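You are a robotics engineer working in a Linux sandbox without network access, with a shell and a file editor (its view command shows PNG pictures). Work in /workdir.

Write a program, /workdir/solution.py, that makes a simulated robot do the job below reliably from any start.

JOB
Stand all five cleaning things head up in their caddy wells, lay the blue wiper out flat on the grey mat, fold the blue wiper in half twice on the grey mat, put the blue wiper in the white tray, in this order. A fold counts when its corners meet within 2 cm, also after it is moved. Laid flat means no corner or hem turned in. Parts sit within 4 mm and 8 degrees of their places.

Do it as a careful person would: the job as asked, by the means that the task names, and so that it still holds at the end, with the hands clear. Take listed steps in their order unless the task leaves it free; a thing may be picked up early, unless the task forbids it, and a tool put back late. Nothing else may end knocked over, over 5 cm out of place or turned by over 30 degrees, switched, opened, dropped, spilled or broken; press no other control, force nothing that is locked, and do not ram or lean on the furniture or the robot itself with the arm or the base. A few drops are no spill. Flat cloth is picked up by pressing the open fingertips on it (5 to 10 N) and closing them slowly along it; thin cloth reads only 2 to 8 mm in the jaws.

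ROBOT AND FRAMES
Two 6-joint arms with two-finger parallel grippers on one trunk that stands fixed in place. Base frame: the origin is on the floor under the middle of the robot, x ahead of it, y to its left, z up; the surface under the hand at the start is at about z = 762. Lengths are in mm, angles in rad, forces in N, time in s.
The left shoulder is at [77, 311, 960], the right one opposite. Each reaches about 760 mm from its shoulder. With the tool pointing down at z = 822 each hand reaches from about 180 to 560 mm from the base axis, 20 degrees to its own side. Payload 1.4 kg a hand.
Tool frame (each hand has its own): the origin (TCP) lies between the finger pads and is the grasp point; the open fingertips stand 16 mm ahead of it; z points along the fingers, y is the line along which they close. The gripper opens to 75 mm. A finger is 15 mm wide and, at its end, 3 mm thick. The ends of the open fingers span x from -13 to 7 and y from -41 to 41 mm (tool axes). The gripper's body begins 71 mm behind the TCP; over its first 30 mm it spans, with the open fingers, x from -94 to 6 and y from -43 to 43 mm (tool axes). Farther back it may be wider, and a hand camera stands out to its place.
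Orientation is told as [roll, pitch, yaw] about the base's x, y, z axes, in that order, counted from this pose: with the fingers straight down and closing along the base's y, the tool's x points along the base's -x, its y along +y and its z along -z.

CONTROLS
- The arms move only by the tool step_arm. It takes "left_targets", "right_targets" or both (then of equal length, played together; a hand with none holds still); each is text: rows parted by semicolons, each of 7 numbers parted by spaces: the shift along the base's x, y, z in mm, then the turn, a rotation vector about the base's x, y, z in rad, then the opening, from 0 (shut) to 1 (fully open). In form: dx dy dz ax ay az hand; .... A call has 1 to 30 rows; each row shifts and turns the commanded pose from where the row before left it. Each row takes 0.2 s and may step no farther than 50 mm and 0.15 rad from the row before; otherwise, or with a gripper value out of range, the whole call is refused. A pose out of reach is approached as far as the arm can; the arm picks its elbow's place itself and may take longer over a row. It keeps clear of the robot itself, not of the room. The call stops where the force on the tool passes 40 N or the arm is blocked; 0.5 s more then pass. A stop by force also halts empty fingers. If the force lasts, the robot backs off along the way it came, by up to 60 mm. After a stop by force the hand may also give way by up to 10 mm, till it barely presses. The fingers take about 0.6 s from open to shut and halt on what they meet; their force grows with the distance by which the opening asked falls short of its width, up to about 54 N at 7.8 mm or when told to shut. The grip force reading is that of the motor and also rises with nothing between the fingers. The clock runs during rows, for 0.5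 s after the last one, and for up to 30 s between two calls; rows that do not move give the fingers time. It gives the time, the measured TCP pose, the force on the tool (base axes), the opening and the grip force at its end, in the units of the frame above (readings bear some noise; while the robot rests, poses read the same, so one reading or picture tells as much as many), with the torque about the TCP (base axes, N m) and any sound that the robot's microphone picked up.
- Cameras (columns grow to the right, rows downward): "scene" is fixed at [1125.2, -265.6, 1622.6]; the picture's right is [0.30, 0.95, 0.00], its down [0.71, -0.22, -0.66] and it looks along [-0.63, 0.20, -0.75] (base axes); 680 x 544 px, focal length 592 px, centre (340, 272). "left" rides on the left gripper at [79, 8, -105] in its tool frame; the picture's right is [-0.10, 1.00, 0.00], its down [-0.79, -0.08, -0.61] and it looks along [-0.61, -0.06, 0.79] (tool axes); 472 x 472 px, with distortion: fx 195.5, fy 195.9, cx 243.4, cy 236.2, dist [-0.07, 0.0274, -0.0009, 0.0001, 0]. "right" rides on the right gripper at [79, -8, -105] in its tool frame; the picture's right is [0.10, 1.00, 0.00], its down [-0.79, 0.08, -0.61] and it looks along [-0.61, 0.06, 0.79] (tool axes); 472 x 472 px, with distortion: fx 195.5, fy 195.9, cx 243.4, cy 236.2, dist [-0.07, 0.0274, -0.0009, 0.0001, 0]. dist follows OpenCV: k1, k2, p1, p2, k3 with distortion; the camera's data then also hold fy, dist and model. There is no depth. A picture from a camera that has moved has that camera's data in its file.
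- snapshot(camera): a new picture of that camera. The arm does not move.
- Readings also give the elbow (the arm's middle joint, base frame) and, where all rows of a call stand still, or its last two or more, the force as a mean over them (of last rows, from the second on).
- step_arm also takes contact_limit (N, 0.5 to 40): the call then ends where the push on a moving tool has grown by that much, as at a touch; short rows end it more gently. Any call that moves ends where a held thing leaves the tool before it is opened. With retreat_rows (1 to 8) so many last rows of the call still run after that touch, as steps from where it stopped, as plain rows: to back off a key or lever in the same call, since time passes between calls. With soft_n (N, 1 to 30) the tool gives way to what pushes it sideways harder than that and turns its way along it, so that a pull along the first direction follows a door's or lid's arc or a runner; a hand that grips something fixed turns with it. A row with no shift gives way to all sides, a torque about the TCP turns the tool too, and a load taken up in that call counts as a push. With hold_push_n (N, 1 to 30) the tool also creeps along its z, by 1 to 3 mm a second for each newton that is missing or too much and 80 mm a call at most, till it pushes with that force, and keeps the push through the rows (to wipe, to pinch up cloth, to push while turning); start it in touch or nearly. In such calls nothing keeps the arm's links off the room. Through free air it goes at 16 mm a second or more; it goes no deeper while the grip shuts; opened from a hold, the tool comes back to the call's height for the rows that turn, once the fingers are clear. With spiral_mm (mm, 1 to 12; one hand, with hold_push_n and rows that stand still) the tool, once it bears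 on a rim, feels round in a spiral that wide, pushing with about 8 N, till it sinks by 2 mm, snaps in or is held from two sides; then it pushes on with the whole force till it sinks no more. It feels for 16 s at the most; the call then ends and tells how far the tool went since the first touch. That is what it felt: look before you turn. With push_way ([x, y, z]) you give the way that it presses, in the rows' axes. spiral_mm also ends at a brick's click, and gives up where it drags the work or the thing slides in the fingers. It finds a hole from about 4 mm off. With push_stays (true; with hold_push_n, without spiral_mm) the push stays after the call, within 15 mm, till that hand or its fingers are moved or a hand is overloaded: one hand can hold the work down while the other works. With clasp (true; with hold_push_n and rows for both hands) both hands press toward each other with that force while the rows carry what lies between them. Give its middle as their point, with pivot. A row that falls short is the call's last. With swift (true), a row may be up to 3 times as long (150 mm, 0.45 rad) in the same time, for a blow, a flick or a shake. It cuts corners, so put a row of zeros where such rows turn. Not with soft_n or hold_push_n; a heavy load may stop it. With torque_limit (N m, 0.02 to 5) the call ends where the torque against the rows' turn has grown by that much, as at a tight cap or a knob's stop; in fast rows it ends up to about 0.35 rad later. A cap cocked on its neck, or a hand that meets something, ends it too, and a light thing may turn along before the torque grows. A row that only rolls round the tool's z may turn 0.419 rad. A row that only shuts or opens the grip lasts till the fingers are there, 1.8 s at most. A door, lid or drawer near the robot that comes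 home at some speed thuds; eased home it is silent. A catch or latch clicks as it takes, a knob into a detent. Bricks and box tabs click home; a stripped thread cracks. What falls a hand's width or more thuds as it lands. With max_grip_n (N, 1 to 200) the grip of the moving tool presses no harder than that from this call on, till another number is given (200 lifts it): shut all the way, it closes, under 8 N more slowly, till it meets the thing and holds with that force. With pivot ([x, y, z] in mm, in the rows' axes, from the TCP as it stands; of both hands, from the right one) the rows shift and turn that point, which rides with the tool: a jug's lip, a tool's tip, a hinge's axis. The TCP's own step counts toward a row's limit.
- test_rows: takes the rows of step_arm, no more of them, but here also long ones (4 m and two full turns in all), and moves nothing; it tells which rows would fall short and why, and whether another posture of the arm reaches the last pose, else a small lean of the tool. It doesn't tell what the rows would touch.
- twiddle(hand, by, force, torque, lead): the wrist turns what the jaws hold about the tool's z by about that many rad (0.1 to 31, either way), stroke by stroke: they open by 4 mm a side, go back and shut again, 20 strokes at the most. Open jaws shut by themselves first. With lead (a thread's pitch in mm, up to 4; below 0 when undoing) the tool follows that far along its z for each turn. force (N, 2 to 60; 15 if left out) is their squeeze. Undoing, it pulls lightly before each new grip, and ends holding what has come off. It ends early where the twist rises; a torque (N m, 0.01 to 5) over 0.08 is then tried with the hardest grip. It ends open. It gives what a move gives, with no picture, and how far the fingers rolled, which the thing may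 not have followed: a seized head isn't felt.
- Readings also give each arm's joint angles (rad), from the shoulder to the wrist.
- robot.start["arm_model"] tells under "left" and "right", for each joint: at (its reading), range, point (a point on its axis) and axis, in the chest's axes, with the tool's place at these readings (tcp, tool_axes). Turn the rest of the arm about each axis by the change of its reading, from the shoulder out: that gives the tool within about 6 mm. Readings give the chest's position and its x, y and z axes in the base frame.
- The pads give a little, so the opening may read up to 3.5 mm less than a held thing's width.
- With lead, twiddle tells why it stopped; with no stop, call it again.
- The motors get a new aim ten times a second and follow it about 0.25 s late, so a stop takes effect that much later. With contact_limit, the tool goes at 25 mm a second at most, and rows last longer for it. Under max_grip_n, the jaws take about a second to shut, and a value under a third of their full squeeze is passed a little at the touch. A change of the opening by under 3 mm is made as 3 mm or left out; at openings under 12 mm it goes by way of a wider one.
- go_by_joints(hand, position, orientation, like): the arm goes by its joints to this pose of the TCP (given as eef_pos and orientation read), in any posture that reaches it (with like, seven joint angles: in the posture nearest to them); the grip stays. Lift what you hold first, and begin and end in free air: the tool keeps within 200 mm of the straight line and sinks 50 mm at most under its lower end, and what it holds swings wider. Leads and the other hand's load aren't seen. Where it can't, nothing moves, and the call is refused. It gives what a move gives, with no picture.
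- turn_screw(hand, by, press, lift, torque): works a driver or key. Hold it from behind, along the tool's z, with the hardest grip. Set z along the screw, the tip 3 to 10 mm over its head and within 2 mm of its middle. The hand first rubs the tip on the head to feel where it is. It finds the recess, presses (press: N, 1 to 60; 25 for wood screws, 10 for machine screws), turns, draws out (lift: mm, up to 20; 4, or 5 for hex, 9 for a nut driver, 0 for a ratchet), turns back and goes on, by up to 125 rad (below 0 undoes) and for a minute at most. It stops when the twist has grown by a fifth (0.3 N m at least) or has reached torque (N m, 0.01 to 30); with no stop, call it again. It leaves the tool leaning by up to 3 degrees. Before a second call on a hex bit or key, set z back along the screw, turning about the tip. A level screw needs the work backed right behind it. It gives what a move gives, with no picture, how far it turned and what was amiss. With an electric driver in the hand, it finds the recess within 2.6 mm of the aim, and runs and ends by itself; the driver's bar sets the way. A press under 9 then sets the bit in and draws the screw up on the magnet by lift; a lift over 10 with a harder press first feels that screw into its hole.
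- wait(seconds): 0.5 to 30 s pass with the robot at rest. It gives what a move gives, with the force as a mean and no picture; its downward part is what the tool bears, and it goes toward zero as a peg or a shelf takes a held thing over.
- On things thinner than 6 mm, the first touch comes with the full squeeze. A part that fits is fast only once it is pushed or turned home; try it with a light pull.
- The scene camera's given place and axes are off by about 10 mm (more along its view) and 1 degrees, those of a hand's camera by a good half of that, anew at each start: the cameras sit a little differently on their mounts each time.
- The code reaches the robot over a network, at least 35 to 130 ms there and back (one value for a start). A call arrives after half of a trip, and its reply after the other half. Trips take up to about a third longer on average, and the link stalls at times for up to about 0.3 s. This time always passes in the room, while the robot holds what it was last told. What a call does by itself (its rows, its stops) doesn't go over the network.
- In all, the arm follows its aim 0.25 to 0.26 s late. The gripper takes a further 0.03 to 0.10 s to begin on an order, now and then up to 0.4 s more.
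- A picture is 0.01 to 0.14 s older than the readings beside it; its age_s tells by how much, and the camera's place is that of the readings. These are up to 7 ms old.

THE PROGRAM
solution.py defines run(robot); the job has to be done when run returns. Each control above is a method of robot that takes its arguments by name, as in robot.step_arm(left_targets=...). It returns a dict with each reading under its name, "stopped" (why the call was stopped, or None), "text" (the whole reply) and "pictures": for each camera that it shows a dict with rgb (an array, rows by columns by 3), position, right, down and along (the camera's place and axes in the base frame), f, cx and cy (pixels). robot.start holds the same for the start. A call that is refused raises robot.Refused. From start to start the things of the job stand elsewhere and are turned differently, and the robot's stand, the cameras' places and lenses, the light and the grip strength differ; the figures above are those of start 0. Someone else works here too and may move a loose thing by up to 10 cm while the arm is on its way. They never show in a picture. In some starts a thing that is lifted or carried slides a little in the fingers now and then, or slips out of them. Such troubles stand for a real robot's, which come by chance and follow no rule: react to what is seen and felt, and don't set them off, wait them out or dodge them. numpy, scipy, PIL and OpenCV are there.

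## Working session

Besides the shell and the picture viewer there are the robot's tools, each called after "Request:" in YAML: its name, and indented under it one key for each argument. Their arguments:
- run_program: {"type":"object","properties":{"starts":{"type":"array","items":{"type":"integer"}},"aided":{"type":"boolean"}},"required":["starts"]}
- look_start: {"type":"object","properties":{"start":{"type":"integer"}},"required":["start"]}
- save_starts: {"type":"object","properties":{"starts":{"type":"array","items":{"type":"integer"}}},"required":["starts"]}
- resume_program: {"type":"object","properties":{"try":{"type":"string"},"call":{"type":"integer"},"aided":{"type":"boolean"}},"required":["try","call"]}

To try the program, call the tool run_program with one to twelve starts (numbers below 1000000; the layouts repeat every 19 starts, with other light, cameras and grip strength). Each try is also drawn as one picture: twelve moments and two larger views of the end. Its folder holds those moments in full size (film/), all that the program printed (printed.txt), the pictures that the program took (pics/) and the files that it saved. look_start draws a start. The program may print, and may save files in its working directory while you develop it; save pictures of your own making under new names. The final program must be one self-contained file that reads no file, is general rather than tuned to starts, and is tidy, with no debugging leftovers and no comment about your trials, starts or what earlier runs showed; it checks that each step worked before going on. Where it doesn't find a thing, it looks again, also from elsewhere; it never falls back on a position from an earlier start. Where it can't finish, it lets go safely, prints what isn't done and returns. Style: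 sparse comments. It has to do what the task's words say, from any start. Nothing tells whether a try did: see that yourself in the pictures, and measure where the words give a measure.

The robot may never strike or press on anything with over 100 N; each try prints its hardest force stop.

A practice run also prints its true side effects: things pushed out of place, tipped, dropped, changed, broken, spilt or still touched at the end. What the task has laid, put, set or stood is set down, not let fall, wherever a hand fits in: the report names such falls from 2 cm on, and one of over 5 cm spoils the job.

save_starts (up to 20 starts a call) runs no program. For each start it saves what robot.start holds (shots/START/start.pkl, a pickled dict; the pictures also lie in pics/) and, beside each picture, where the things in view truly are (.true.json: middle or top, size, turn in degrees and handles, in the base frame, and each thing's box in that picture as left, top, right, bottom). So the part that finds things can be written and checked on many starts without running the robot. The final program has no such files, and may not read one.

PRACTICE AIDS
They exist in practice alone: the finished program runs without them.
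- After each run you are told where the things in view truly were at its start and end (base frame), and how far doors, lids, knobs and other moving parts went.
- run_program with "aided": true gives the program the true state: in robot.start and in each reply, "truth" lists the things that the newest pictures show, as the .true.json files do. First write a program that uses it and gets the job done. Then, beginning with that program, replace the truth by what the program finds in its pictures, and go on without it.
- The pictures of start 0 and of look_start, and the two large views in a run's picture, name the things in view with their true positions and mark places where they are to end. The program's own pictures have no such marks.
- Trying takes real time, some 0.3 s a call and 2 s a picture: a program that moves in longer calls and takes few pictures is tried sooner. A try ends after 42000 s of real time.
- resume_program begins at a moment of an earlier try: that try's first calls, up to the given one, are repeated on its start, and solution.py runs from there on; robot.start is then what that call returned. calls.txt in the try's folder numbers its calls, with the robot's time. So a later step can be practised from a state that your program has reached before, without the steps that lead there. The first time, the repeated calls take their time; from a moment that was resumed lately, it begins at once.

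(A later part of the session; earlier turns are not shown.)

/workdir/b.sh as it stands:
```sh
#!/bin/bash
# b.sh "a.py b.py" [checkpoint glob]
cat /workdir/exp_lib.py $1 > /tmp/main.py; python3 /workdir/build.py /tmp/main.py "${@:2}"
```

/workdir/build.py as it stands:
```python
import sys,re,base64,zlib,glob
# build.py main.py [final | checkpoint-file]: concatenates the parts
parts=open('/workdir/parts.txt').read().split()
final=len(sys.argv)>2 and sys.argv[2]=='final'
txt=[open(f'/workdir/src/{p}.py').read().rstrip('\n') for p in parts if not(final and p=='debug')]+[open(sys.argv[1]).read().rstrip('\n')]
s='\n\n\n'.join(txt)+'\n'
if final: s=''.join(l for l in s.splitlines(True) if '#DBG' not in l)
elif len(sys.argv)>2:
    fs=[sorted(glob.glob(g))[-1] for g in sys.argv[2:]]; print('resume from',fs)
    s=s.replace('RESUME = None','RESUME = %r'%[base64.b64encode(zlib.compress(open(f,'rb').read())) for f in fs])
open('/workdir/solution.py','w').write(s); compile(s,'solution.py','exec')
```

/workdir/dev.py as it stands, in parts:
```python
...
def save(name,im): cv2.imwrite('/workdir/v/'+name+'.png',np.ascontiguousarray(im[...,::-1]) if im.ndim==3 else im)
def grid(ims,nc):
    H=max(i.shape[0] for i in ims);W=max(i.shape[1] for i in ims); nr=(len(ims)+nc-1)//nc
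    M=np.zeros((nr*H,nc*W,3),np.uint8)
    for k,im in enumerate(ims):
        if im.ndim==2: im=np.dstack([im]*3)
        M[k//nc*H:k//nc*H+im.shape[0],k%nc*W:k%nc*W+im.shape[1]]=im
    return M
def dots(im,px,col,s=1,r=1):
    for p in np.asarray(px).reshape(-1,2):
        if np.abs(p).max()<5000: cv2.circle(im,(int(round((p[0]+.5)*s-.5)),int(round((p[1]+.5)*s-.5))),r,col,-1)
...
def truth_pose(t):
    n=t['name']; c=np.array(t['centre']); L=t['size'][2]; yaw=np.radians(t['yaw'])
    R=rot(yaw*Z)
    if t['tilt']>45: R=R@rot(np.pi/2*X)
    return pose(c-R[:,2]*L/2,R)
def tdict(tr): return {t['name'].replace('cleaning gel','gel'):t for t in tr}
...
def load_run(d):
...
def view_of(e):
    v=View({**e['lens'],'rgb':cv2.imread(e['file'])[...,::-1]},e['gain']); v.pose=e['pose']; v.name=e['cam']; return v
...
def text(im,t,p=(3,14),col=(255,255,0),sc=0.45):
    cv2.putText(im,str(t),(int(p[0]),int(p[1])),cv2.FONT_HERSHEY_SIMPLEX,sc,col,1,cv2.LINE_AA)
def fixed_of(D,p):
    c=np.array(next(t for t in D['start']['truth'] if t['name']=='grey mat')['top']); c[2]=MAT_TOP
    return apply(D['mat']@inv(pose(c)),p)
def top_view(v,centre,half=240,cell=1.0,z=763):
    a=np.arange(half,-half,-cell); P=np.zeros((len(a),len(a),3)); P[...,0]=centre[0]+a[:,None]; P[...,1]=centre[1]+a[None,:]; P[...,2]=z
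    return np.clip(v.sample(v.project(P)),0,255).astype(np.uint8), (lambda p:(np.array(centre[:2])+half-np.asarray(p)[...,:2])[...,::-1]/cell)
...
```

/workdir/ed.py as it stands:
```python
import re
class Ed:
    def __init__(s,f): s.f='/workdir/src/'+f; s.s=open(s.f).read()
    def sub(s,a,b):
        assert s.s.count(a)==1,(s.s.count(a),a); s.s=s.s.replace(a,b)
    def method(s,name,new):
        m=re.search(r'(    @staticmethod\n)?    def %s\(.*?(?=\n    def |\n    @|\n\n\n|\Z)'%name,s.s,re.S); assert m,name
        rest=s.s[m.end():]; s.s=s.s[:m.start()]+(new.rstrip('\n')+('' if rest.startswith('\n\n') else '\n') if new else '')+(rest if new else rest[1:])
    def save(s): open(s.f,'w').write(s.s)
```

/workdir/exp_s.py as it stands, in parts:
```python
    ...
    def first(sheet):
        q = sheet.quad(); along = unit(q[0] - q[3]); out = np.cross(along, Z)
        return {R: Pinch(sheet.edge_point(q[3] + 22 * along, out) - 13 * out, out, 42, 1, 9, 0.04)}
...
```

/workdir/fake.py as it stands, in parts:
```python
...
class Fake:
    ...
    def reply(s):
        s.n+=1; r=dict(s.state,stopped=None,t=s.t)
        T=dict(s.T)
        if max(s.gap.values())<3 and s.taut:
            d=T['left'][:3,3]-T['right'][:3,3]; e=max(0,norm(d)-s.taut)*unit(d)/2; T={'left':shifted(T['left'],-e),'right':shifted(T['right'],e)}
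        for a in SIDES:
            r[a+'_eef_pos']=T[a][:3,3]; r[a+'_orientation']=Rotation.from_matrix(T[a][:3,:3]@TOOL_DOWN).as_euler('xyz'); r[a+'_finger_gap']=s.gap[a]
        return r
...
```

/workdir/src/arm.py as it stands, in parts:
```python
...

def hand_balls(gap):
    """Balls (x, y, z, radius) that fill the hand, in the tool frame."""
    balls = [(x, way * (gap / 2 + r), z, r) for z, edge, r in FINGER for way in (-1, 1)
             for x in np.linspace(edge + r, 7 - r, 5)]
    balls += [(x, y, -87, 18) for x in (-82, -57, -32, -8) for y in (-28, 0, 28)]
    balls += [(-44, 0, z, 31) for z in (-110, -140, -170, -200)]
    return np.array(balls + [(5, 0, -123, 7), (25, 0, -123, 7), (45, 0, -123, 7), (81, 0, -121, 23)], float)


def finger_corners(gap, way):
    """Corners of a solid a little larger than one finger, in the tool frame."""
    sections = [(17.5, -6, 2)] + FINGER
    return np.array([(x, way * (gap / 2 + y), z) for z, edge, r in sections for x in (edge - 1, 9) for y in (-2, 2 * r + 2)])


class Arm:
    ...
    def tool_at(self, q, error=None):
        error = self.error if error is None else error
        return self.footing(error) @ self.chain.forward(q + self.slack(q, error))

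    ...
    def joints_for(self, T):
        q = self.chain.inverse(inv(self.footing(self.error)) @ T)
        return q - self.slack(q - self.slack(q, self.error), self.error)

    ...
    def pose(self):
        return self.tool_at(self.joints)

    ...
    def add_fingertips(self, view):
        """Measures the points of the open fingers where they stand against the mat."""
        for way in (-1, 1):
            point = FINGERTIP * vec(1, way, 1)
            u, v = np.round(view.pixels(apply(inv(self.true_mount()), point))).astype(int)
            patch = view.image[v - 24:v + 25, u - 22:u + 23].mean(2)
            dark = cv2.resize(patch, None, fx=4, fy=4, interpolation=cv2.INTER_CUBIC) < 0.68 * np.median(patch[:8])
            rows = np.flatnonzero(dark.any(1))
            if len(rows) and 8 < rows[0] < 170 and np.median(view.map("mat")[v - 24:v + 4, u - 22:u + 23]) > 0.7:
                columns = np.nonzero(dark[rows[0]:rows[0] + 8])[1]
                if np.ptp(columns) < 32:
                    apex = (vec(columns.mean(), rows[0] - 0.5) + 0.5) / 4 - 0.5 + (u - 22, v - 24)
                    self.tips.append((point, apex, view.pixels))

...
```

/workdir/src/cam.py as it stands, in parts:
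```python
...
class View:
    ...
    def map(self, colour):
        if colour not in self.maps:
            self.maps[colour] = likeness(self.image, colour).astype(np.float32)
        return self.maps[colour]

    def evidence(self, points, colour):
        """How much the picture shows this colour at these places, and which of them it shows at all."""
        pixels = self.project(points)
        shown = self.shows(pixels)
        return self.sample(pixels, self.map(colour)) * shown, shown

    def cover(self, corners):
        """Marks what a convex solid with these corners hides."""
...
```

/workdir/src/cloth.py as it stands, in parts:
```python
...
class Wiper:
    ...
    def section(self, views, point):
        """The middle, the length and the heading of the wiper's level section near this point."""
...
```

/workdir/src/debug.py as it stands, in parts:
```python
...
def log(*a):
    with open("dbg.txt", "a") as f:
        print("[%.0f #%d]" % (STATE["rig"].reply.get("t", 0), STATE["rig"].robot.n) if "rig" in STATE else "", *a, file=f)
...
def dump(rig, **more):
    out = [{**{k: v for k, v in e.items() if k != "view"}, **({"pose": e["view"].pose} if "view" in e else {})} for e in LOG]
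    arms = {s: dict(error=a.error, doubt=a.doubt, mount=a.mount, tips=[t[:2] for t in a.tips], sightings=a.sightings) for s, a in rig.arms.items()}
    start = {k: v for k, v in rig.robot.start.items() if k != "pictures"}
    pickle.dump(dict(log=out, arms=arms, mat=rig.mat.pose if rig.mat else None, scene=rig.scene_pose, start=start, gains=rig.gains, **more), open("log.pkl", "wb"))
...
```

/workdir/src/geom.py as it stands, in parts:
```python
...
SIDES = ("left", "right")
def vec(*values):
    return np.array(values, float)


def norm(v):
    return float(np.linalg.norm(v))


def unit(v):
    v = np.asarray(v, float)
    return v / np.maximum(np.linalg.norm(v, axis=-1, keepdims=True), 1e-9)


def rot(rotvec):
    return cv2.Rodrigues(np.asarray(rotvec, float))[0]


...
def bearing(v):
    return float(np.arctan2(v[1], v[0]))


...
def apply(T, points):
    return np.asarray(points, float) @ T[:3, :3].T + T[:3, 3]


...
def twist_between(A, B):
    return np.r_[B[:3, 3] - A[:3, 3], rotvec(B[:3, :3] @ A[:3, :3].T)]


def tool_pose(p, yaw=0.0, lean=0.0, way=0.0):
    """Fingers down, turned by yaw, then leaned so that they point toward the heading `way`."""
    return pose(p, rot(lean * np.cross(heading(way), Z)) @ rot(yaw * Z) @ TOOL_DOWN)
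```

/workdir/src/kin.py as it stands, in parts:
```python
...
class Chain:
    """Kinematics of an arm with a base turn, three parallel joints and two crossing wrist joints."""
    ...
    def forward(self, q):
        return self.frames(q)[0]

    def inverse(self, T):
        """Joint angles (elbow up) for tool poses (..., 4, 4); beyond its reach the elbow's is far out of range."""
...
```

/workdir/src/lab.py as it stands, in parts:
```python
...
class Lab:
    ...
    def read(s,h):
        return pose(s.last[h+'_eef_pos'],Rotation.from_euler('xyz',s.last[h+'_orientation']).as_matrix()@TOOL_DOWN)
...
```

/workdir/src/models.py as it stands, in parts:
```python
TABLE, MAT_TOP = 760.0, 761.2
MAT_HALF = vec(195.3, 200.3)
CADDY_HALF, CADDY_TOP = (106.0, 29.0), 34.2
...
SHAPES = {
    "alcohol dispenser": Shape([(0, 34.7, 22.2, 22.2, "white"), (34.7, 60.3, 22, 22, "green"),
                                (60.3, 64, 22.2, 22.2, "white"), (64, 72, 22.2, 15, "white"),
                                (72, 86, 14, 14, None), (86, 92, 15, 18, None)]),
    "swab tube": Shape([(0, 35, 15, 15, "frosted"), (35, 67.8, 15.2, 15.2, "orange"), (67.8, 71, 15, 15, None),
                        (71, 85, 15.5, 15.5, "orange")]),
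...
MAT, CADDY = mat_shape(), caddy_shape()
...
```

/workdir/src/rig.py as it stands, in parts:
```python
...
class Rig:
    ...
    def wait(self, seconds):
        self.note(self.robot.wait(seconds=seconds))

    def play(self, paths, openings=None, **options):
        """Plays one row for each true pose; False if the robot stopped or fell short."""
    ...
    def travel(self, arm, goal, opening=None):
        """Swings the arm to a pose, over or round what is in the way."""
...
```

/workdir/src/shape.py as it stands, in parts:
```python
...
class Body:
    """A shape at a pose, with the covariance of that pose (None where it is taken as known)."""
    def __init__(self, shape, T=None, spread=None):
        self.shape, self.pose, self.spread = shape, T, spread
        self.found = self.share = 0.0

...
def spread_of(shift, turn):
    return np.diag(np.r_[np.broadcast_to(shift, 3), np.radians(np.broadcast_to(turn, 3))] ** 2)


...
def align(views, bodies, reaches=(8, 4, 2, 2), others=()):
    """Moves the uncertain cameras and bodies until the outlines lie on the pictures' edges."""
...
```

View /workdir/v/a.png

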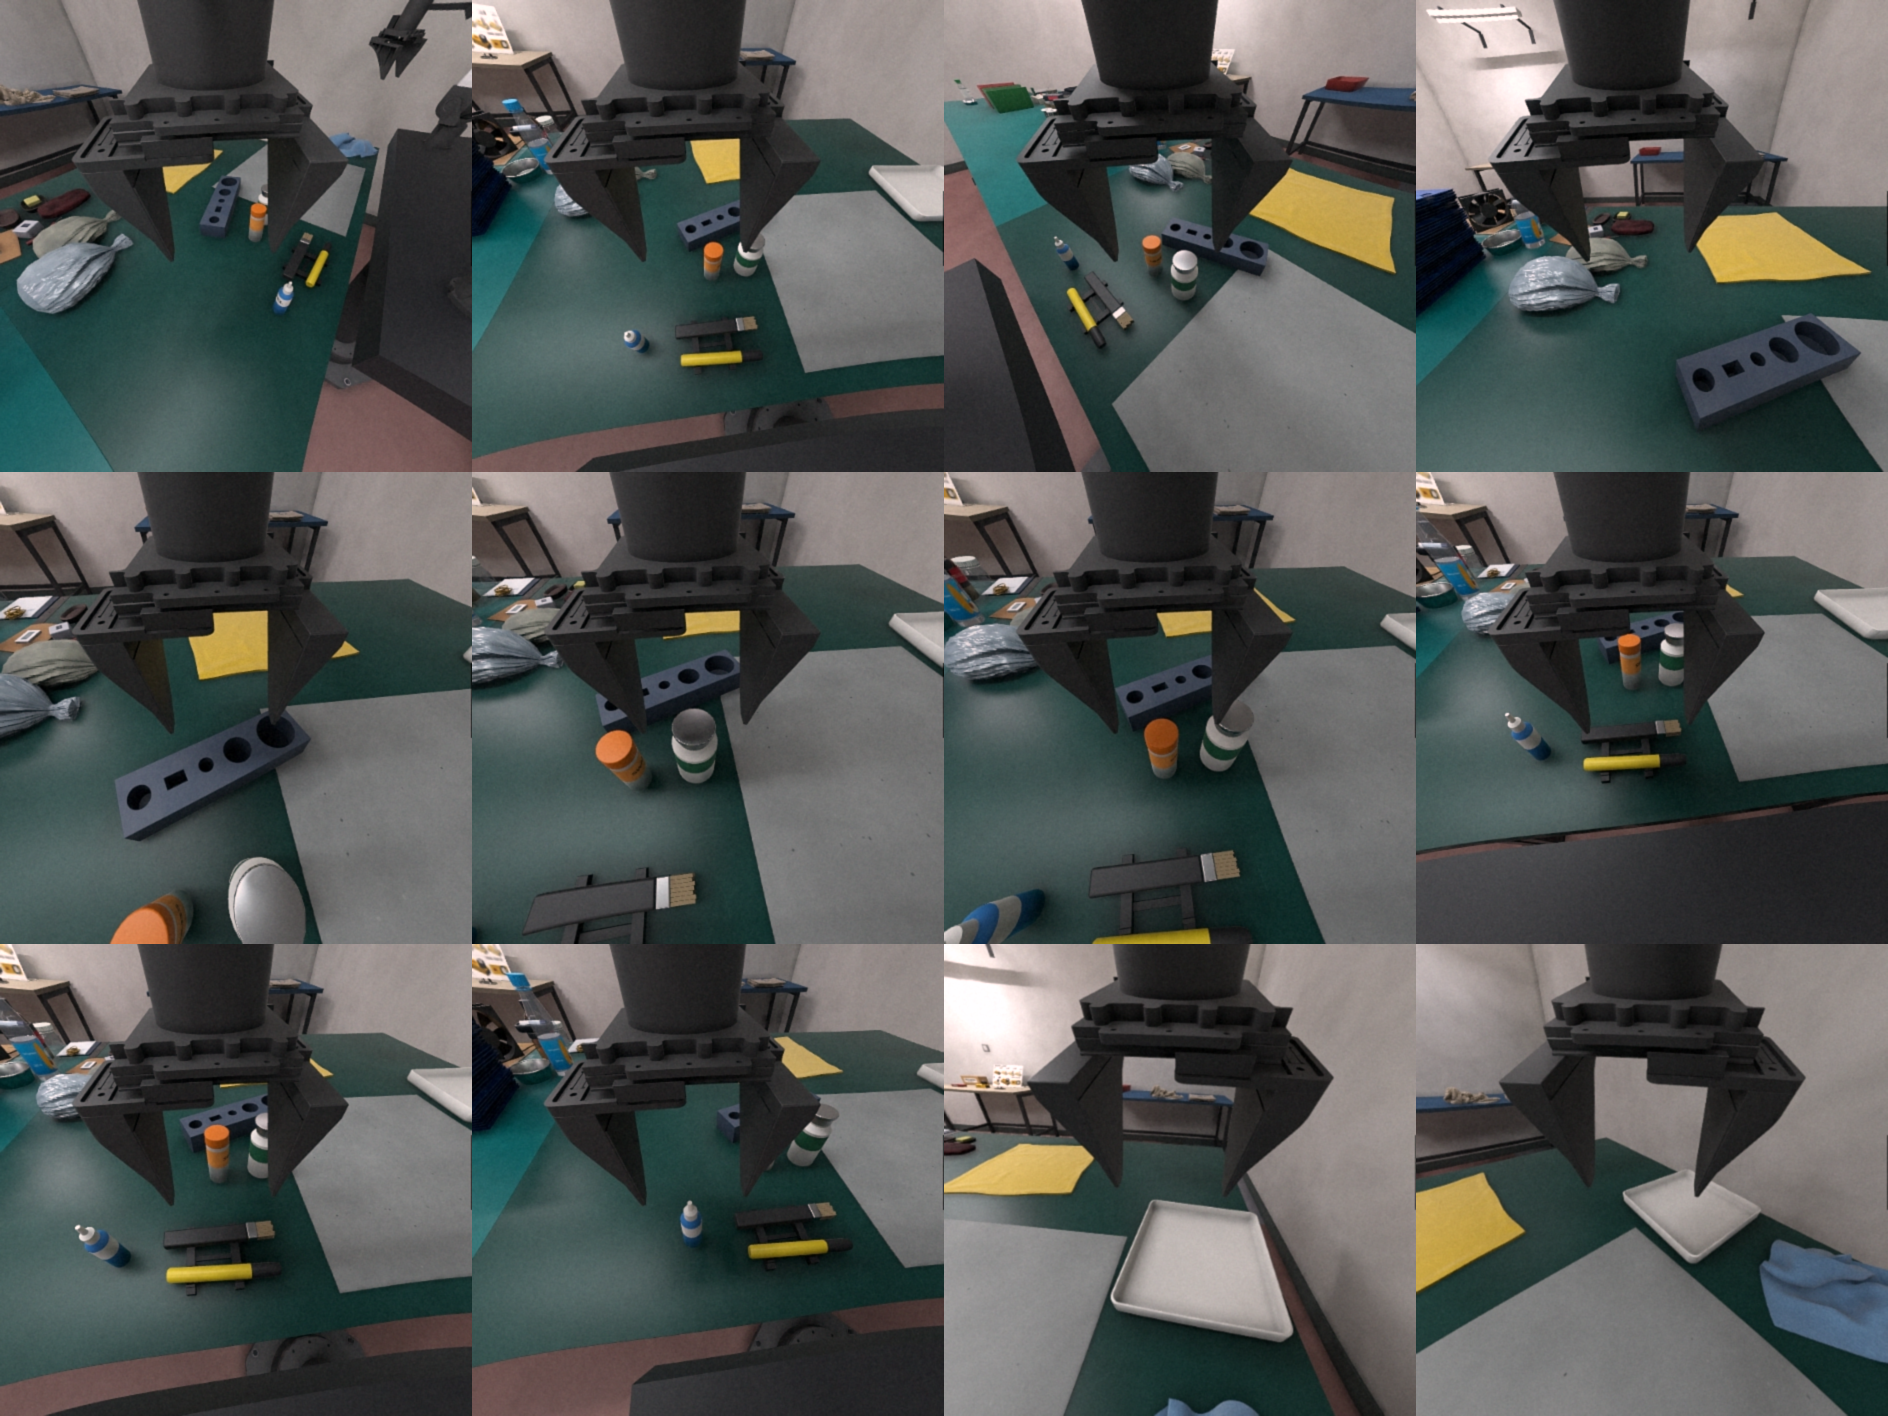

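```bash
cd /workdir && cat > /tmp/t.py <<'E'
exec(open('dev.py').read())
ims=[]
for n in (0,2,7,13,14,16):
    D=load_run('runs/090_start%d'%n); T=tdict(D['start']['truth']); c=fixed_of(D,np.array(T['board brush']['centre']))
    es=[e for e in D['log'] if e['tag'] in ('close',)]
    for k,z in ((4,770),(1,770)):
        v=view_of(es[min(k,len(es)-1)]); v.image=255*(v.image/255)**.6; im,f=top_view(v,c-10*X,80,0.4,z); im=np.ascontiguousarray(im)
        for a in range(-60,61,20):
            for b in range(-60,61,20): dots(im,f(c+vec(a,b,0)),(255,0,0))
        text(im,n); ims.append(im)
save('a',grid(ims,4))
E
python3 /tmp/t.py
```

```text
(no output)
```

View /workdir/v/a.png

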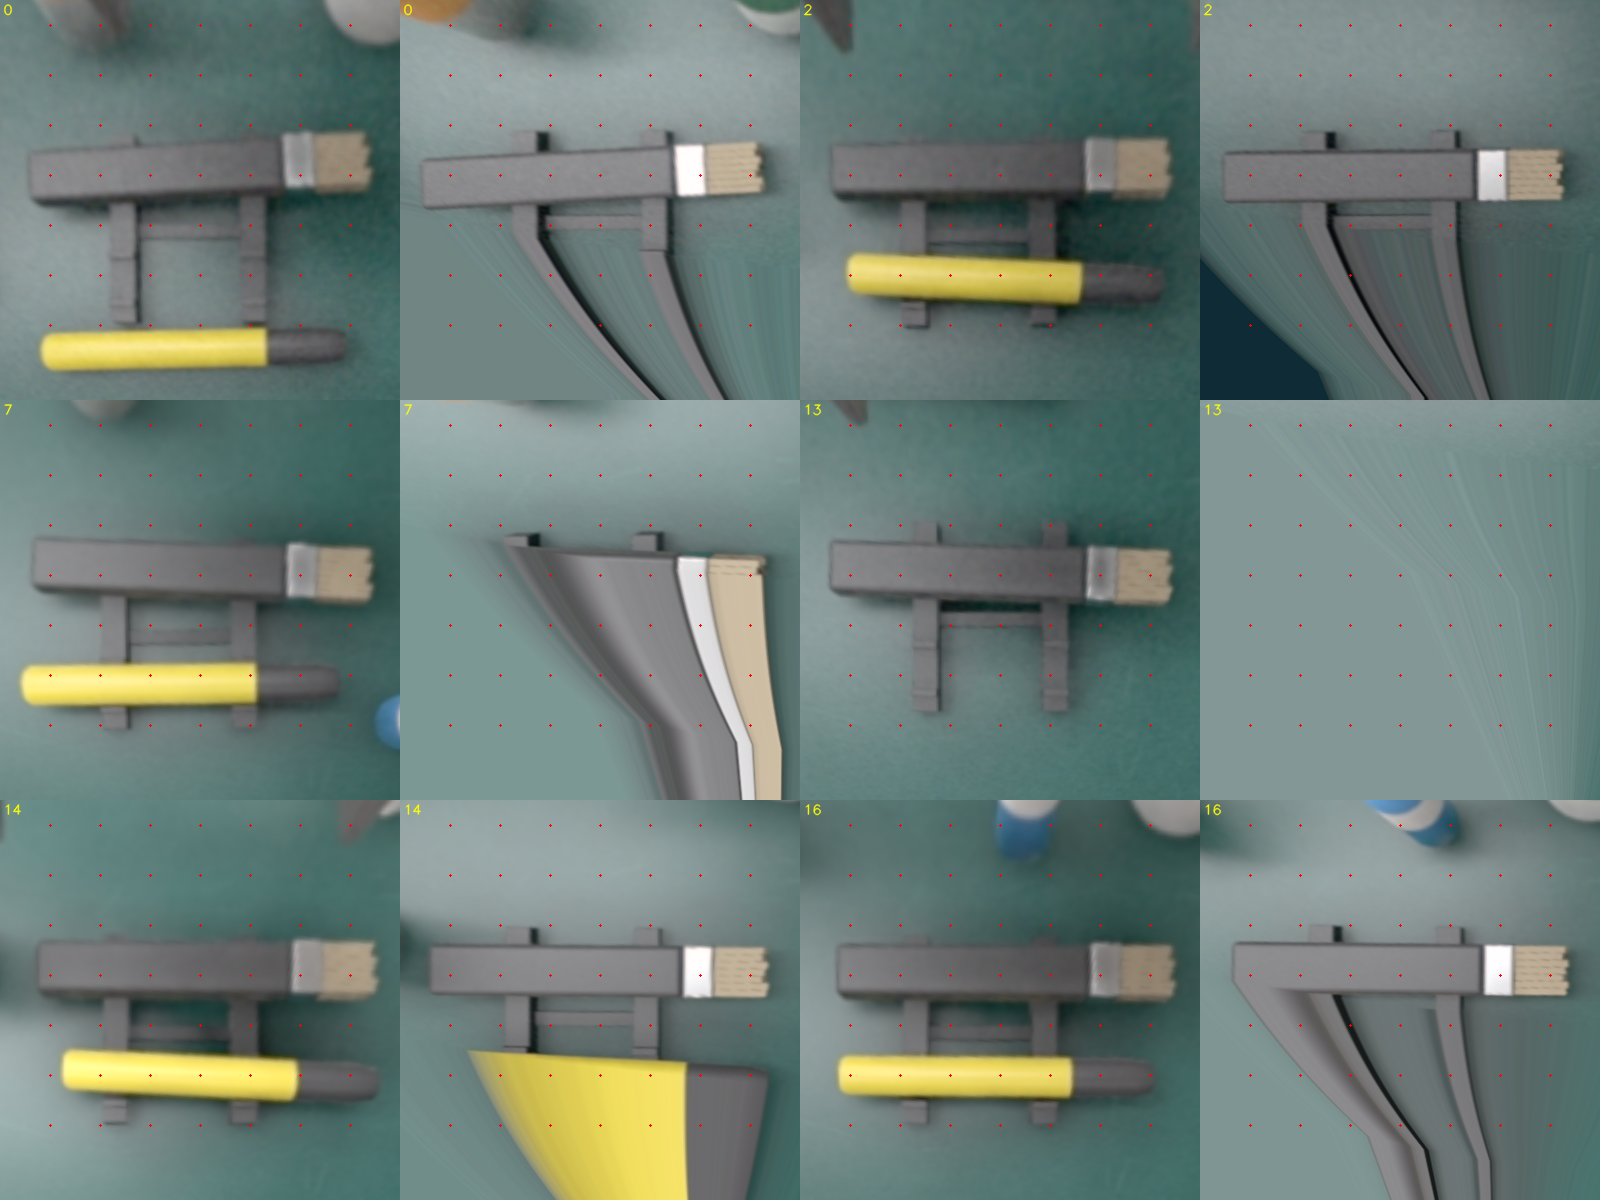

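```bash
cd /workdir && cat > exp_j.py <<'E'
def main(rig):
    arm = rig.left; rg = np.random.default_rng(0); out = []
    for T in (tool_pose((420, 400, 930), 0.3, 0.1, 0.3), tool_pose((620, 200, 930), -0.3, 1.0, -0.3)):
        rig.travel(arm, T); q0 = arm.joints_for(T); rows = []
        for k in range(60):
            q = q0 + np.radians(rg.uniform(-1, 1, 6) * (1.5 if k < 30 else 0.8)) if k % 3 == 0 else q + np.sign(q - q0) * np.radians(rg.uniform(0, 0.25, 6))
            rig.play({arm: [arm.tool_at(q)]}); a = arm.joints
            if k % 5 == 0: rig.wait(1.0)
            rows.append((arm.chain.inverse(arm.command), a, arm.joints, np.r_[arm.force, 0, 0, 0], np.delete(rig.reply['left_joint angles'], 2)))
        out.append(rows)
    np.save('j.npy', np.array(out))
E
ls runs/090_start0/*.pkl; ./b.sh exp_j.py runs/090_start0/cp_*cal.pkl
```

```text
runs/090_start0/cp_0053_cal.pkl
runs/090_start0/log.pkl
resume from ['runs/090_start0/cp_0053_cal.pkl']
```

Request:
resume_program:
  try: "090_start0"
  call: 53
  aided: true

```text
start 0: the program ran to its end; ended at 225 s after 146 calls; force stops 0; side effects: none; picture: runs/091_start0/film.png
truly, at the start (base frame, mm): cleaning caddy middle [390.0, 441.0, 778.0], turned -166.0 degrees; alcohol dispenser middle [415.0, 206.0, 806.0], turned 11.0 degrees; swab tube middle [405.0, 326.0, 803.0], turned 45.0 degrees; flux pen middle [266.0, 281.0, 767.0], turned 1.0 degrees; board brush middle [335.0, 279.0, 776.0], turned 3.0 degrees; cleaning gel bottle middle [536.0, 252.0, 804.0], turned 68.0 degrees; blue wiper middle [356.0, -339.0, 783.0], its own corners [[290.0, -286.0, 769.0], [348.0, -405.0, 761.0], [368.0, -409.0, 761.0], [383.0, -223.0, 763.0]], 27% lying open; grey mat top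 [455.0, -50.0, 762.0], turned -90.0 degrees; wiper tray top [600.0, -375.0, 764.0], turned -90.0 degrees; white tray middle [600.0, -375.0, 772.0], turned -90.0 degrees
truly, at the end (base frame, mm): cleaning caddy middle [390.0, 441.0, 778.0], turned -166.0 degrees; alcohol dispenser middle [415.0, 206.0, 806.0], turned 11.0 degrees; swab tube middle [405.0, 326.0, 803.0], turned 45.0 degrees; flux pen middle [266.0, 281.0, 767.0], turned 1.0 degrees; board brush middle [335.0, 279.0, 776.0], turned 3.0 degrees; cleaning gel bottle middle [536.0, 252.0, 804.0], turned 68.0 degrees; blue wiper middle [356.0, -339.0, 783.0], its own corners [[290.0, -286.0, 769.0], [348.0, -405.0, 761.0], [368.0, -409.0, 761.0], [383.0, -223.0, 763.0]], 27% lying open; grey mat top [455.0, -50.0, 762.0], turned -90.0 degrees; wiper tray top [600.0, -375.0, 764.0], turned -90.0 degrees; bench wiper middle [899.0, 101.0, 763.0], its own corners [[1086.0, -44.0, 763.0], [1043.0, 277.0, 765.0], [723.0, 241.0, 763.0], [766.0, -80.0, 764.0]], 100% lying open; cloth pouch middle [786.0, 511.0, 780.0]; white tray middle [600.0, -375.0, 772.0], turned -90.0 degrees; white plastic bag middle [681.0, 561.0, 788.0]
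```

```bash
cd /workdir && cat > /tmp/t.py <<'E'
import numpy as np
from scipy import optimize
np.set_printoptions(precision=2,suppress=True,linewidth=200)
A=np.degrees(np.load('runs/091_start0/j.npy'))
for P in A:
    c,q=P[:,0],P[:,2]; print('creep',np.abs(P[::5,2]-P[::5,1]).max(0),'told-ik',(P[:,4]-P[:,2]).mean(0),(P[:,4]-P[:,2]).std(0))
    for j in range(6):
        f=lambda x:np.clip(q[:-1,j],c[1:,j]-x[0]-x[1],c[1:,j]-x[0]+x[1])-q[1:,j]
        r=optimize.least_squares(f,[0,.3]); print(j,r.x,'res %.3f max %.3f'%(r.fun.std(),np.abs(r.fun).max()))
    for j in (0,4): print(np.c_[c[:24,j]-c[:,j].mean(),q[:24,j]-c[:,j].mean()].T)
E
python3 /tmp/t.py
```

```text
creep [0.04 0.08 0.14 0.17 0.06 0.11] told-ik [-0.02 -0.01 -0.    0.02 -0.01 -0.03] [0.04 0.05 0.06 0.06 0.05 0.05]
0 [-0.04  0.13] res 0.117 max 0.286
1 [-0.01  0.39] res 0.139 max 0.359
2 [-0.    0.12] res 0.191 max 0.516
3 [-0.13  0.11] res 0.161 max 0.425
4 [0.   0.16] res 0.125 max 0.337
5 [-0.04  0.22] res 0.135 max 0.254
[[ 0.22  0.37  0.59 -0.79 -0.94 -1.12 -0.23 -0.38 -0.4  -0.68 -0.78 -0.83 -0.37 -0.61 -0.71  1.09  1.13  1.33 -1.57 -1.76 -1.84  0.98  1.18  1.42]
 [ 0.37  0.55  0.66 -0.45 -0.66 -0.86 -0.39 -0.67 -0.38 -0.39 -0.59 -0.7  -0.45 -0.59 -0.65  0.94  0.86  0.95 -1.45 -1.68 -1.75  1.01  0.99  1.33]]
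[[ 0.72  0.92  1.14  0.29  0.46  0.59 -0.01  0.05  0.27 -1.03 -1.1  -1.26  0.14  0.27  0.3   1.22  1.34  1.45  0.44  0.65  0.71  0.04  0.24  0.45]
 [ 0.56  0.85  0.97  0.26  0.47  0.46  0.03 -0.01  0.22 -0.9  -0.95 -1.44 -0.2   0.06  0.05  1.01  0.99  0.99  0.7   0.74  0.74  0.1   0.18  0.32]]
creep [0.16 0.05 0.12 0.15 0.1  0.03] told-ik [-0.02 -0.04  0.05 -0.01 -0.02 -0.01] [0.03 0.05 0.07 0.08 0.07 0.04]
0 [-0.03  0.1 ] res 0.090 max 0.268
1 [-0.09  0.49] res 0.085 max 0.232
2 [0.15 0.24] res 0.212 max 0.574
3 [-0.11  0.19] res 0.238 max 0.827
4 [-0.04  0.19] res 0.152 max 0.309
5 [-0.04  0.21] res 0.125 max 0.333
[[ 0.83  0.98  1.04 -0.07  0.14  0.35  0.61  0.64  0.68  1.32  1.45  1.62  0.45  0.51  0.64  0.5   0.74  0.79 -0.11 -0.1  -0.01  0.04  0.18  0.29]
 [ 0.72  1.02  1.    0.14  0.29  0.36  0.46  0.55  0.57  1.28  1.4   1.44  0.61  0.72  0.71  0.67  0.8   0.74  0.09  0.1   0.16  0.08  0.38  0.41]]
[[-1.55 -1.66 -1.68  1.07  1.28  1.48 -1.16 -1.22 -1.47  0.13  0.27  0.38 -0.38 -0.62 -0.68 -0.04  0.19  0.23 -0.11 -0.04  0.12 -0.74 -0.88 -1.12]
 [-1.25 -1.17 -1.23  0.76  1.21  1.24 -1.24 -1.08 -1.16 -0.12  0.12  0.15 -0.43 -0.2  -0.69 -0.15 -0.06 -0.2  -0.16 -0.15 -0.07 -0.41 -0.37 -0.95]]
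```

```bash
cd /workdir && cat > /tmp/t.py <<'E'
exec(open('dev.py').read())
np.set_printoptions(precision=1,suppress=True,linewidth=220)
D=pickle.load(open('runs/090_start0/cp_0053_cal.pkl','rb')); ch=Chain(D['start'],'left')
A=np.load('runs/091_start0/j.npy')
for P in A[:1]:
    C,Q=ch.forward(P[:,0]),ch.forward(P[:,2]); M=ch.forward(P[:,0].mean(0))
    c=np.array([twist_between(M,a) for a in C])*vec(1,1,1,57.3,57.3,57.3); q=np.array([twist_between(M,a) for a in Q])*vec(1,1,1,57.3,57.3,57.3)
    for k in range(1,22): print(k,(c[k]-c[k-1])[:3],(q[k]-q[k-1])[:3],(q[k]-c[k])[:3],'dq',np.degrees(P[k,0]-P[k-1,0])*10,np.degrees(P[k,2]-P[k-1,2])*10)
    print((q-c).std(0),(q-c).mean(0))
E
python3 /tmp/t.py; sed -n 60,63p runs/091_start0/calls.txt | cut -c1-200
```

```text
1 [ 1.7 -0.1  1.7] [ 0.6 -0.4  0.1] [ 0.1 -1.6 -1.8] dq [ 1.5 -1.8 -1.4 -2.3  2.   0. ] [ 1.8 -1.5  1.8 -3.   2.8  1.8]
2 [ 1.2 -0.7  0.9] [ 0.7 -0.2  1. ] [-0.4 -1.1 -1.7] dq [ 2.1 -0.1 -1.8 -0.4  2.2  1.4] [ 1.1 -0.8 -1.1 -0.3  1.2 -0.6]
3 [-5.5  6.3 -5.2] [-3.6  5.2 -1.2] [ 1.5 -2.2  2.3] dq [-13.8   6.5   2.8   6.   -8.5  -9.3] [-11.1   0.8   1.6   4.   -7.1  -8. ]
4 [1.9 1.8 1.7] [ 0.2  1.9 -0. ] [-0.1 -2.1  0.7] dq [-1.5 -1.  -2.5 -2.5  1.7  1.6] [-2.1  0.9 -1.3 -0.1  2.2  2.5]
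5 [0.6 1.6 0.7] [1.3 1.8 2.1] [ 0.5 -2.   2. ] dq [-1.7 -1.  -0.3 -1.8  1.3  0.8] [-2.1  0.1 -5.   1.4 -0.1 -2.1]
6 [-18.2 -10.7 -21.9] [-18.5  -7.9 -21.7] [0.2 0.8 2.2] dq [  8.8  15.9  30.   11.3  -6.  -12.2] [ 4.7 12.2 34.6  6.5 -4.4 -7.4]
7 [ 0.1  1.3 -1. ] [-0.5  1.8 -0.6] [-0.4  1.3  2.6] dq [-1.5  0.8  1.  -2.2  0.6 -1.5] [-2.8  1.1 -0.1  0.2 -0.3 -2.8]
8 [-1.   0.6 -2. ] [-0.4 -1.3 -1.1] [ 0.2 -0.6  3.6] dq [-0.2  2.1  2.  -0.6  2.2 -0.2] [ 2.9  0.1  2.5 -1.3  2.2  0.1]
9 [ 3.4 -0.8 22.5] [ 2.3 -2.  15.8] [-0.9 -1.7 -3.1] dq [ -2.8 -25.1 -17.5  16.  -13.   -6.4] [ -0.1 -15.  -15.8  15.5 -11.2  -9.3]
10 [-0.6  0.4  0.4] [0.3 1.2 0.9] [ 0.  -1.  -2.6] dq [-1.  -0.5 -0.2  1.5 -0.7 -1.7] [-2.  -1.2 -0.5 -0.6 -0.5 -0.3]
11 [0.4 0.1 1.8] [ 0.6 -0.3  2.9] [ 0.2 -1.4 -1.5] dq [-0.5 -2.4 -0.9  0.3 -1.6 -2.3] [-1.1 -4.5 -0.6 -0.2 -4.9 -4. ]
12 [  3.1  -0.7 -17.6] [  2.4   0.3 -13.6] [-0.5 -0.4  2.4] dq [  4.6  27.    2.6 -12.9  14.   32.3] [ 2.5 21.3  1.5 -9.6 12.4 29.3]
13 [1. 2. 0.] [ 0.5  1.6 -1. ] [-1.  -0.8  1.4] dq [-2.4  1.1 -1.9 -1.2  1.3  2. ] [-1.4  1.2  0.5 -2.6  2.6  2.6]
14 [ 1.6  1.  -0.5] [ 1.3  0.7 -0.4] [-1.3 -1.1  1.5] dq [-1.   1.8 -1.8 -2.3  0.3  1.8] [-0.6  3.3 -3.9  0.6 -0.1 -0.6]
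15 [-0.1 -8.6  6.5] [-0.1 -7.5  3.1] [-1.3  0.1 -1.9] dq [ 18.   -2.6 -10.9  16.7   9.2  -4.9] [15.9 -1.9 -4.2  8.6  9.6 -0.1]
16 [ 0.   0.1 -0.5] [0.8 0.6 2.4] [-0.5  0.6  1. ] dq [ 0.4  2.4 -2.2  2.1  1.2  0.6] [ -0.8   3.7 -10.6   9.2  -0.2   0.4]
17 [-0.2 -1.2 -1.1] [ 0.3 -0.5 -0.1] [-0.   1.3  2. ] dq [ 2.   2.3 -0.7  1.3  1.1  2.3] [ 0.9  0.5 -0.5 -0.  -0.  -0.3]
18 [-1.  18.1 -2.2] [-1.6 16.6 -6.2] [-0.6 -0.2 -2. ] dq [-29.  -11.8  20.9 -28.5 -10.2 -31.1] [-24.   -3.   17.9 -24.3  -2.9 -27.9]
19 [-1.5  1.5 -1.7] [-0.9  1.6 -0.9] [ 0.  -0.1 -1.2] dq [-1.9  1.3  2.3 -0.2  2.1 -0.2] [-2.3 -3.6  7.1 -6.4  0.4 -2.3]
20 [-0.8  0.6 -1.7] [-0.   0.4 -0.3] [ 0.9 -0.3  0.2] dq [-0.9  1.1  2.4 -1.4  0.6 -0.6] [-0.7  1.4 -1.3  1.   0.   0.5]
21 [ 10.5 -19.6  19. ] [  9.1 -19.1  14.9] [-0.5  0.1 -3.9] dq [ 28.2 -17.5 -19.4   9.4  -6.7  16.9] [ 27.5 -13.7 -15.4   7.6  -6.4  14.1]
[0.7 0.8 2.2 0.2 0.4 0.3] [-0.2 -0.3  0.5 -0.   0.   0. ]
60 91.8 s step_arm
61 92.7 s step_arm
62 94.3 s wait
63 95.1 s step_arm
```

```bash
cd /workdir && cat > src/find.py <<'E'
MARKS = {"alcohol dispenser": 1, "swab tube": 1, "flux pen": 0, "board brush": 2, "gel bottle": 0}
CELL = 5.0
FIELD = np.stack(np.meshgrid(np.arange(150, 860, CELL), np.arange(-720, 760, CELL), [0], indexing="ij"), -1)[:, :, 0]


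def agreed(views, points, colour):
    """The share of the views that show this colour at each point."""
    found, shown = np.sum([view.evidence(points, colour) for view in views], 0)
    return np.float32(found / (shown + 0.3))


def section_support(views, section, feet, axes):
    """How well a section's colour shows on the near side of a thing, and not beside it."""
    foot, top, half, _, colour = section
    middles = feet[..., None, :] + axes[..., None, :] * np.linspace(foot, top, 3 + int(top - foot) // 20)[1:-1, None]
    total, weights = 0, 0.3
    for view in views:
        across = np.cross(axes[..., None, :], unit(view.eye - middles))
        found, shown = view.evidence(middles + np.min(half) * np.cross(unit(across), axes[..., None, :]), colour)
        beside = sum(view.evidence(middles + way * (np.max(half) + 10) * unit(across), colour)[0] for way in (-1, 1))
        weight = shown * np.clip(np.linalg.norm(across, axis=-1) * 2 - 0.4, 0, 1)
        total += (weight * found * (1 - beside * (0.25 if colour in ("white", "frosted", "black") else 0.5))).mean(-1)
        weights += weight.mean(-1)
    return total / weights


def support(views, shape, poses):
    shares = [section_support(views, section, poses[..., :3, 3], poses[..., :3, 2]) for section in shape.sections if section[4]]
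    return np.exp(np.log(np.add(shares, 0.02)).mean(0))


def lying(yaw):
    return rot(yaw * Z) @ rot(np.pi / 2 * X)


def likely_poses(views, name):
    """Poses, standing or lying, at which the pictures show a cleaning thing's colours; the best first."""
    shape, poses = SHAPES[name], []
    mark, thickness = shape.sections[MARKS[name]], np.min(shape.sections[0][2])
    height = (mark[0] + mark[1]) / 2
    best = lambda score, count: FIELD.reshape(-1, 3)[np.argsort(-score.ravel())[:count]]
    poses += [pose(foot + TABLE * Z) for foot in best(section_support(views, mark, FIELD + TABLE * Z, Z), 150)]
    for z in (TABLE + thickness, TABLE + RAIL + thickness):
        found = agreed(views, FIELD + z * Z, mark[4])
        spots = best(found * (1 - cv2.blur(found, (13, 13))), 120) + z * Z
        poses += [pose(spot - height * R[:, 2], R) for R in map(lying, np.arange(48) * np.pi / 24) for spot in spots]
    poses = np.array(poses)
    return distinct(poses, support(views, shape, poses), shape.length * Z)


def distinct(poses, scores, end, count=4):
    kept = []
    while len(kept) < count and scores.max() > 0.1:
        kept.append(poses[scores.argmax()])
        moved = poses - kept[-1]
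        scores = np.where(np.linalg.norm(moved[:, :3, 3], axis=1) + np.linalg.norm(moved[:, :3] @ np.r_[end, 1], axis=1) < 30, 0, scores)
    return kept


def likely_boxes(views, colour, half, z, yaws, free=True):
    """Poses of level rectangles of this colour that stand out from what is round them."""
    own, bare = (agreed(views, FIELD + z * Z, name) * free for name in (colour, "table"))
    ticks = np.arange(-40, 41) * CELL
    offsets = np.stack(np.meshgrid(ticks, ticks, [0], indexing="ij"), -1)[:, :, 0]
    poses, scores = [], []
    for yaw in yaws:
        out = (np.abs(offsets @ rot(yaw * Z))[..., :2] - half).max(-1)
        inner, ring = (np.float32(mask / mask.sum()) for mask in (out < 0, (out > 0) & (out < 25)))
        score = cv2.filter2D(own, -1, inner - ring) - cv2.filter2D(bare, -1, inner)
        poses.append(pose(FIELD.reshape(-1, 3)[score.argmax()] + TABLE * Z, rot(yaw * Z)))
        scores.append(score.max())
    return distinct(np.array(poses), np.array(scores), half[0] * X, 3)


def fitted(views, shape, poses, others=(), reaches=(7, 4, 2, 2)):
    """The body whose outline fits the pictures best, starting from each of these poses."""
    bodies = []
    for T in poses:
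        spread = spread_of((6, 6, 1.5), (0.7, 0.7, 4)) if T[2, 2] > 0.99 else spread_of((6, 6, 3), (1.5, 1.5, 6))
        bodies.append(Body(shape, T, spread))
        align(views, bodies[-1:], reaches, others)
        bodies[-1].spread = None
        bodies[-1].support = float(support(views, shape, bodies[-1].pose)) if shape in SHAPES.values() else 1.0
    return max(bodies, key=lambda body: body.share * body.support, default=None)
E
cat > /tmp/e.py <<'E'
exec(open('/workdir/ed.py').read())
e=Ed('models.py'); e.sub("TABLE, MAT_TOP = 760.0, 761.2","TABLE, MAT_TOP, RAIL = 760.0, 761.2, 10.0"); e.save()
e=Ed('shape.py'); e.sub("self.found = self.share = 0.0","self.found = self.share = self.support = 0.0"); e.save()
e=Ed('arm.py'); e.sub("\n\n\ndef hand_balls","\nPALM = np.array(list(itertools.product((-95, -18), (-50, 50), (-62, -230))), float)\n\n\ndef hand_balls"); e.save()
e=Ed('rig.py'); e.sub("""            for way in (-1, 1):
                view.cover(apply(arm.pose, finger_corners(arm.gap, way)))""","""            for corners in (PALM, finger_corners(arm.gap, -1), finger_corners(arm.gap, 1)):
                view.cover(apply(arm.pose, corners))"""); e.save()
E
python3 /tmp/e.py; echo "geom debug kin cam shape models arm space rig find sheet cloth folds" > parts.txt
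cat >> dev.py <<'E'
def covered_view(D,e):
    v=view_of(e)
    if e['cam'] in SIDES:
        for c in (PALM,finger_corners(e['gaps'][e['cam']],-1),finger_corners(e['gaps'][e['cam']],1)): v.cover(apply(e['tools'][e['cam']],c))
    return v
def true_body(D,T,name):
    t=T[{'caddy':'cleaning caddy'}.get(name,name)]; P=truth_pose(t); P[:3,3]=fixed_of(D,P[:3,3]); P[:3,:3]=D['mat'][:3,:3]@P[:3,:3]; return P
E
cat > t_d.py <<'E'
exec(open('dev.py').read())
import time
np.set_printoptions(precision=0)
for n in sys.argv[1:]:
    D=load_run('runs/090_start'+n); T=tdict(D['start']['truth']); t0=time.time()
    V=[covered_view(D,e) for e in D['log'] if e['tag']=='find']; out=[]; B={}
    P=likely_boxes(V,'slate',CADDY_HALF,TABLE+CADDY_TOP,np.arange(36)*np.pi/36)
    b=B['caddy']=fitted(V,CADDY,[p@pose(R=rot(f*Z)) for p in P for f in (0,np.pi)]); w=twist_between(true_body(D,T,'caddy'),b.pose)
    out.append('cad %.2f %s %.1f'%(b.share,w[:3],np.degrees(w[5])))
    for name,sh in SHAPES.items():
        b=B[name]=fitted(V,sh,likely_poses(V,name),list(B.values())); c=fixed_of(D,np.array(T[name]['centre']))
        out.append('%s %.2f %.2f %s %s'%(name.split()[1][:3],b.share,b.support,apply(b.pose,T[name]['size'][2]/2*Z)-c,'up' if b.pose[2,2]>.9 else round(np.degrees(bearing(b.pose[:3,2]))+90)))
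    print(n,' | '.join(out).replace('. ',' ').replace('.]',']'),'%.0fs'%(time.time()-t0))
    pickle.dump({k:b.pose for k,b in B.items()},open(f'/tmp/B{n}.pkl','wb'))
E
python3 t_d.py 0 1 2 3 4 6 7 9 13 14 16 18
```

```text
0 cad 1.00 [-0 -0  2] -0.0 | dis 0.66 0.80 [-1 -0  1] up | tub 0.83 0.89 [0 0 0] up | pen 0.91 0.92 [ 0  0 -0] 1 | bru 0.71 0.79 [ 0  0 -0] 3 | bot 0.76 0.91 [-0  0  0] up 9s
1 cad 0.98 [3 1 1] -0.2 | dis 0.60 0.59 [ 1 -0  1] up | tub 0.81 0.89 [ 2  0 -0] up | pen 0.77 0.87 [-0  1 -1] -16 | bru 0.56 0.66 [ 0  0 -0] -1 | bot 0.60 0.66 [-0 -0  1] up 8s
2 cad 0.99 [-0  1  1] 0.1 | dis 0.65 0.76 [-0  1  1] up | tub 0.81 0.91 [-0  1  1] up | pen 0.86 0.92 [-0  0 -1] -3 | bru 0.47 0.67 [561 295 -12] 211 | bot 0.71 0.85 [0 0 0] up 8s
3 cad 0.87 [1 1 1] 0.1 | dis 0.63 0.65 [0 0 1] up | tub 0.69 0.89 [-0  0  1] up | pen 0.88 0.78 [ 1 -1  1] 14 | bru 0.68 0.87 [ 0 -0 -0] 2 | bot 0.69 0.79 [ 0 -0  1] up 9s
4 cad 0.97 [-0  0  1] -0.4 | dis 0.70 0.72 [0 1 1] up | tub 0.78 0.90 [1 0 1] up | pen 0.84 0.91 [ 0 -1  2] -4 | bru 0.72 0.83 [-0 -1 -0] 1 | bot 0.79 0.86 [1 0 1] up 8s
6 cad 1.00 [-0 -0  1] -0.2 | dis 0.57 0.69 [-0 -0  1] up | tub 0.86 0.91 [0 0 1] up | pen 0.84 0.86 [ 0 -1 -1] 1 | bru 0.65 0.77 [ 0 -1 -1] -1 | bot 0.73 0.87 [0 0 0] up 8s
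7 cad 0.99 [ 0 -0  1] 0.2 | dis 0.53 0.75 [ 1 -0  1] up | tub 0.80 0.88 [ 0 -0  1] up | pen 0.77 0.82 [-0 -0 -1] 1 | bru 0.67 0.72 [ 0  0 -0] -2 | bot 0.66 0.84 [-0  1  1] up 9s
9 cad 0.98 [1 0 1] 0.2 | dis 0.62 0.66 [ 0 -0  1] up | tub 0.78 0.90 [ 1 -0  1] up | pen 0.88 0.81 [ 0 -1 -1] -1 | bru 0.67 0.76 [ 1 -1  0] 0 | bot 0.68 0.84 [ 0 -0  1] up 7s
13 cad 0.96 [ 0 -0  1] 0.4 | dis 0.67 0.67 [ 0 -0  1] up | tub 0.87 0.94 [0 1 1] up | pen 0.89 0.90 [0 0 1] -5 | bru 0.71 0.84 [-0  0 -1] -2 | bot 0.64 0.76 [0 0 0] up 9s
14 cad 0.98 [-0  0  1] -0.2 | dis 0.63 0.79 [-0  0  1] up | tub 0.71 0.74 [-0 -0  0] up | pen 0.90 0.85 [ 0 -0 -0] -3 | bru 0.64 0.78 [-0 -1 -1] 0 | bot 0.76 0.86 [-0 -0  1] up 9s
16 cad 0.95 [ 0 -1  1] -0.6 | dis 0.60 0.78 [1 1 1] up | tub 0.79 0.90 [ 2  1 -0] up | pen 0.86 0.85 [ 1  0 -1] -1 | bru 0.70 0.86 [ 0 -1 -0] -1 | bot 0.69 0.84 [ 1  1 -0] up 9s
18 cad 0.82 [-0  0  0] 0.2 | dis 0.56 0.64 [-0  0  0] up | tub 0.68 0.89 [1 1 1] up | pen 0.82 0.85 [-0  0  0] -1 | bru 0.68 0.74 [-1  1 -2] 0 | bot 0.62 0.79 [1 1 1] up 10s
```

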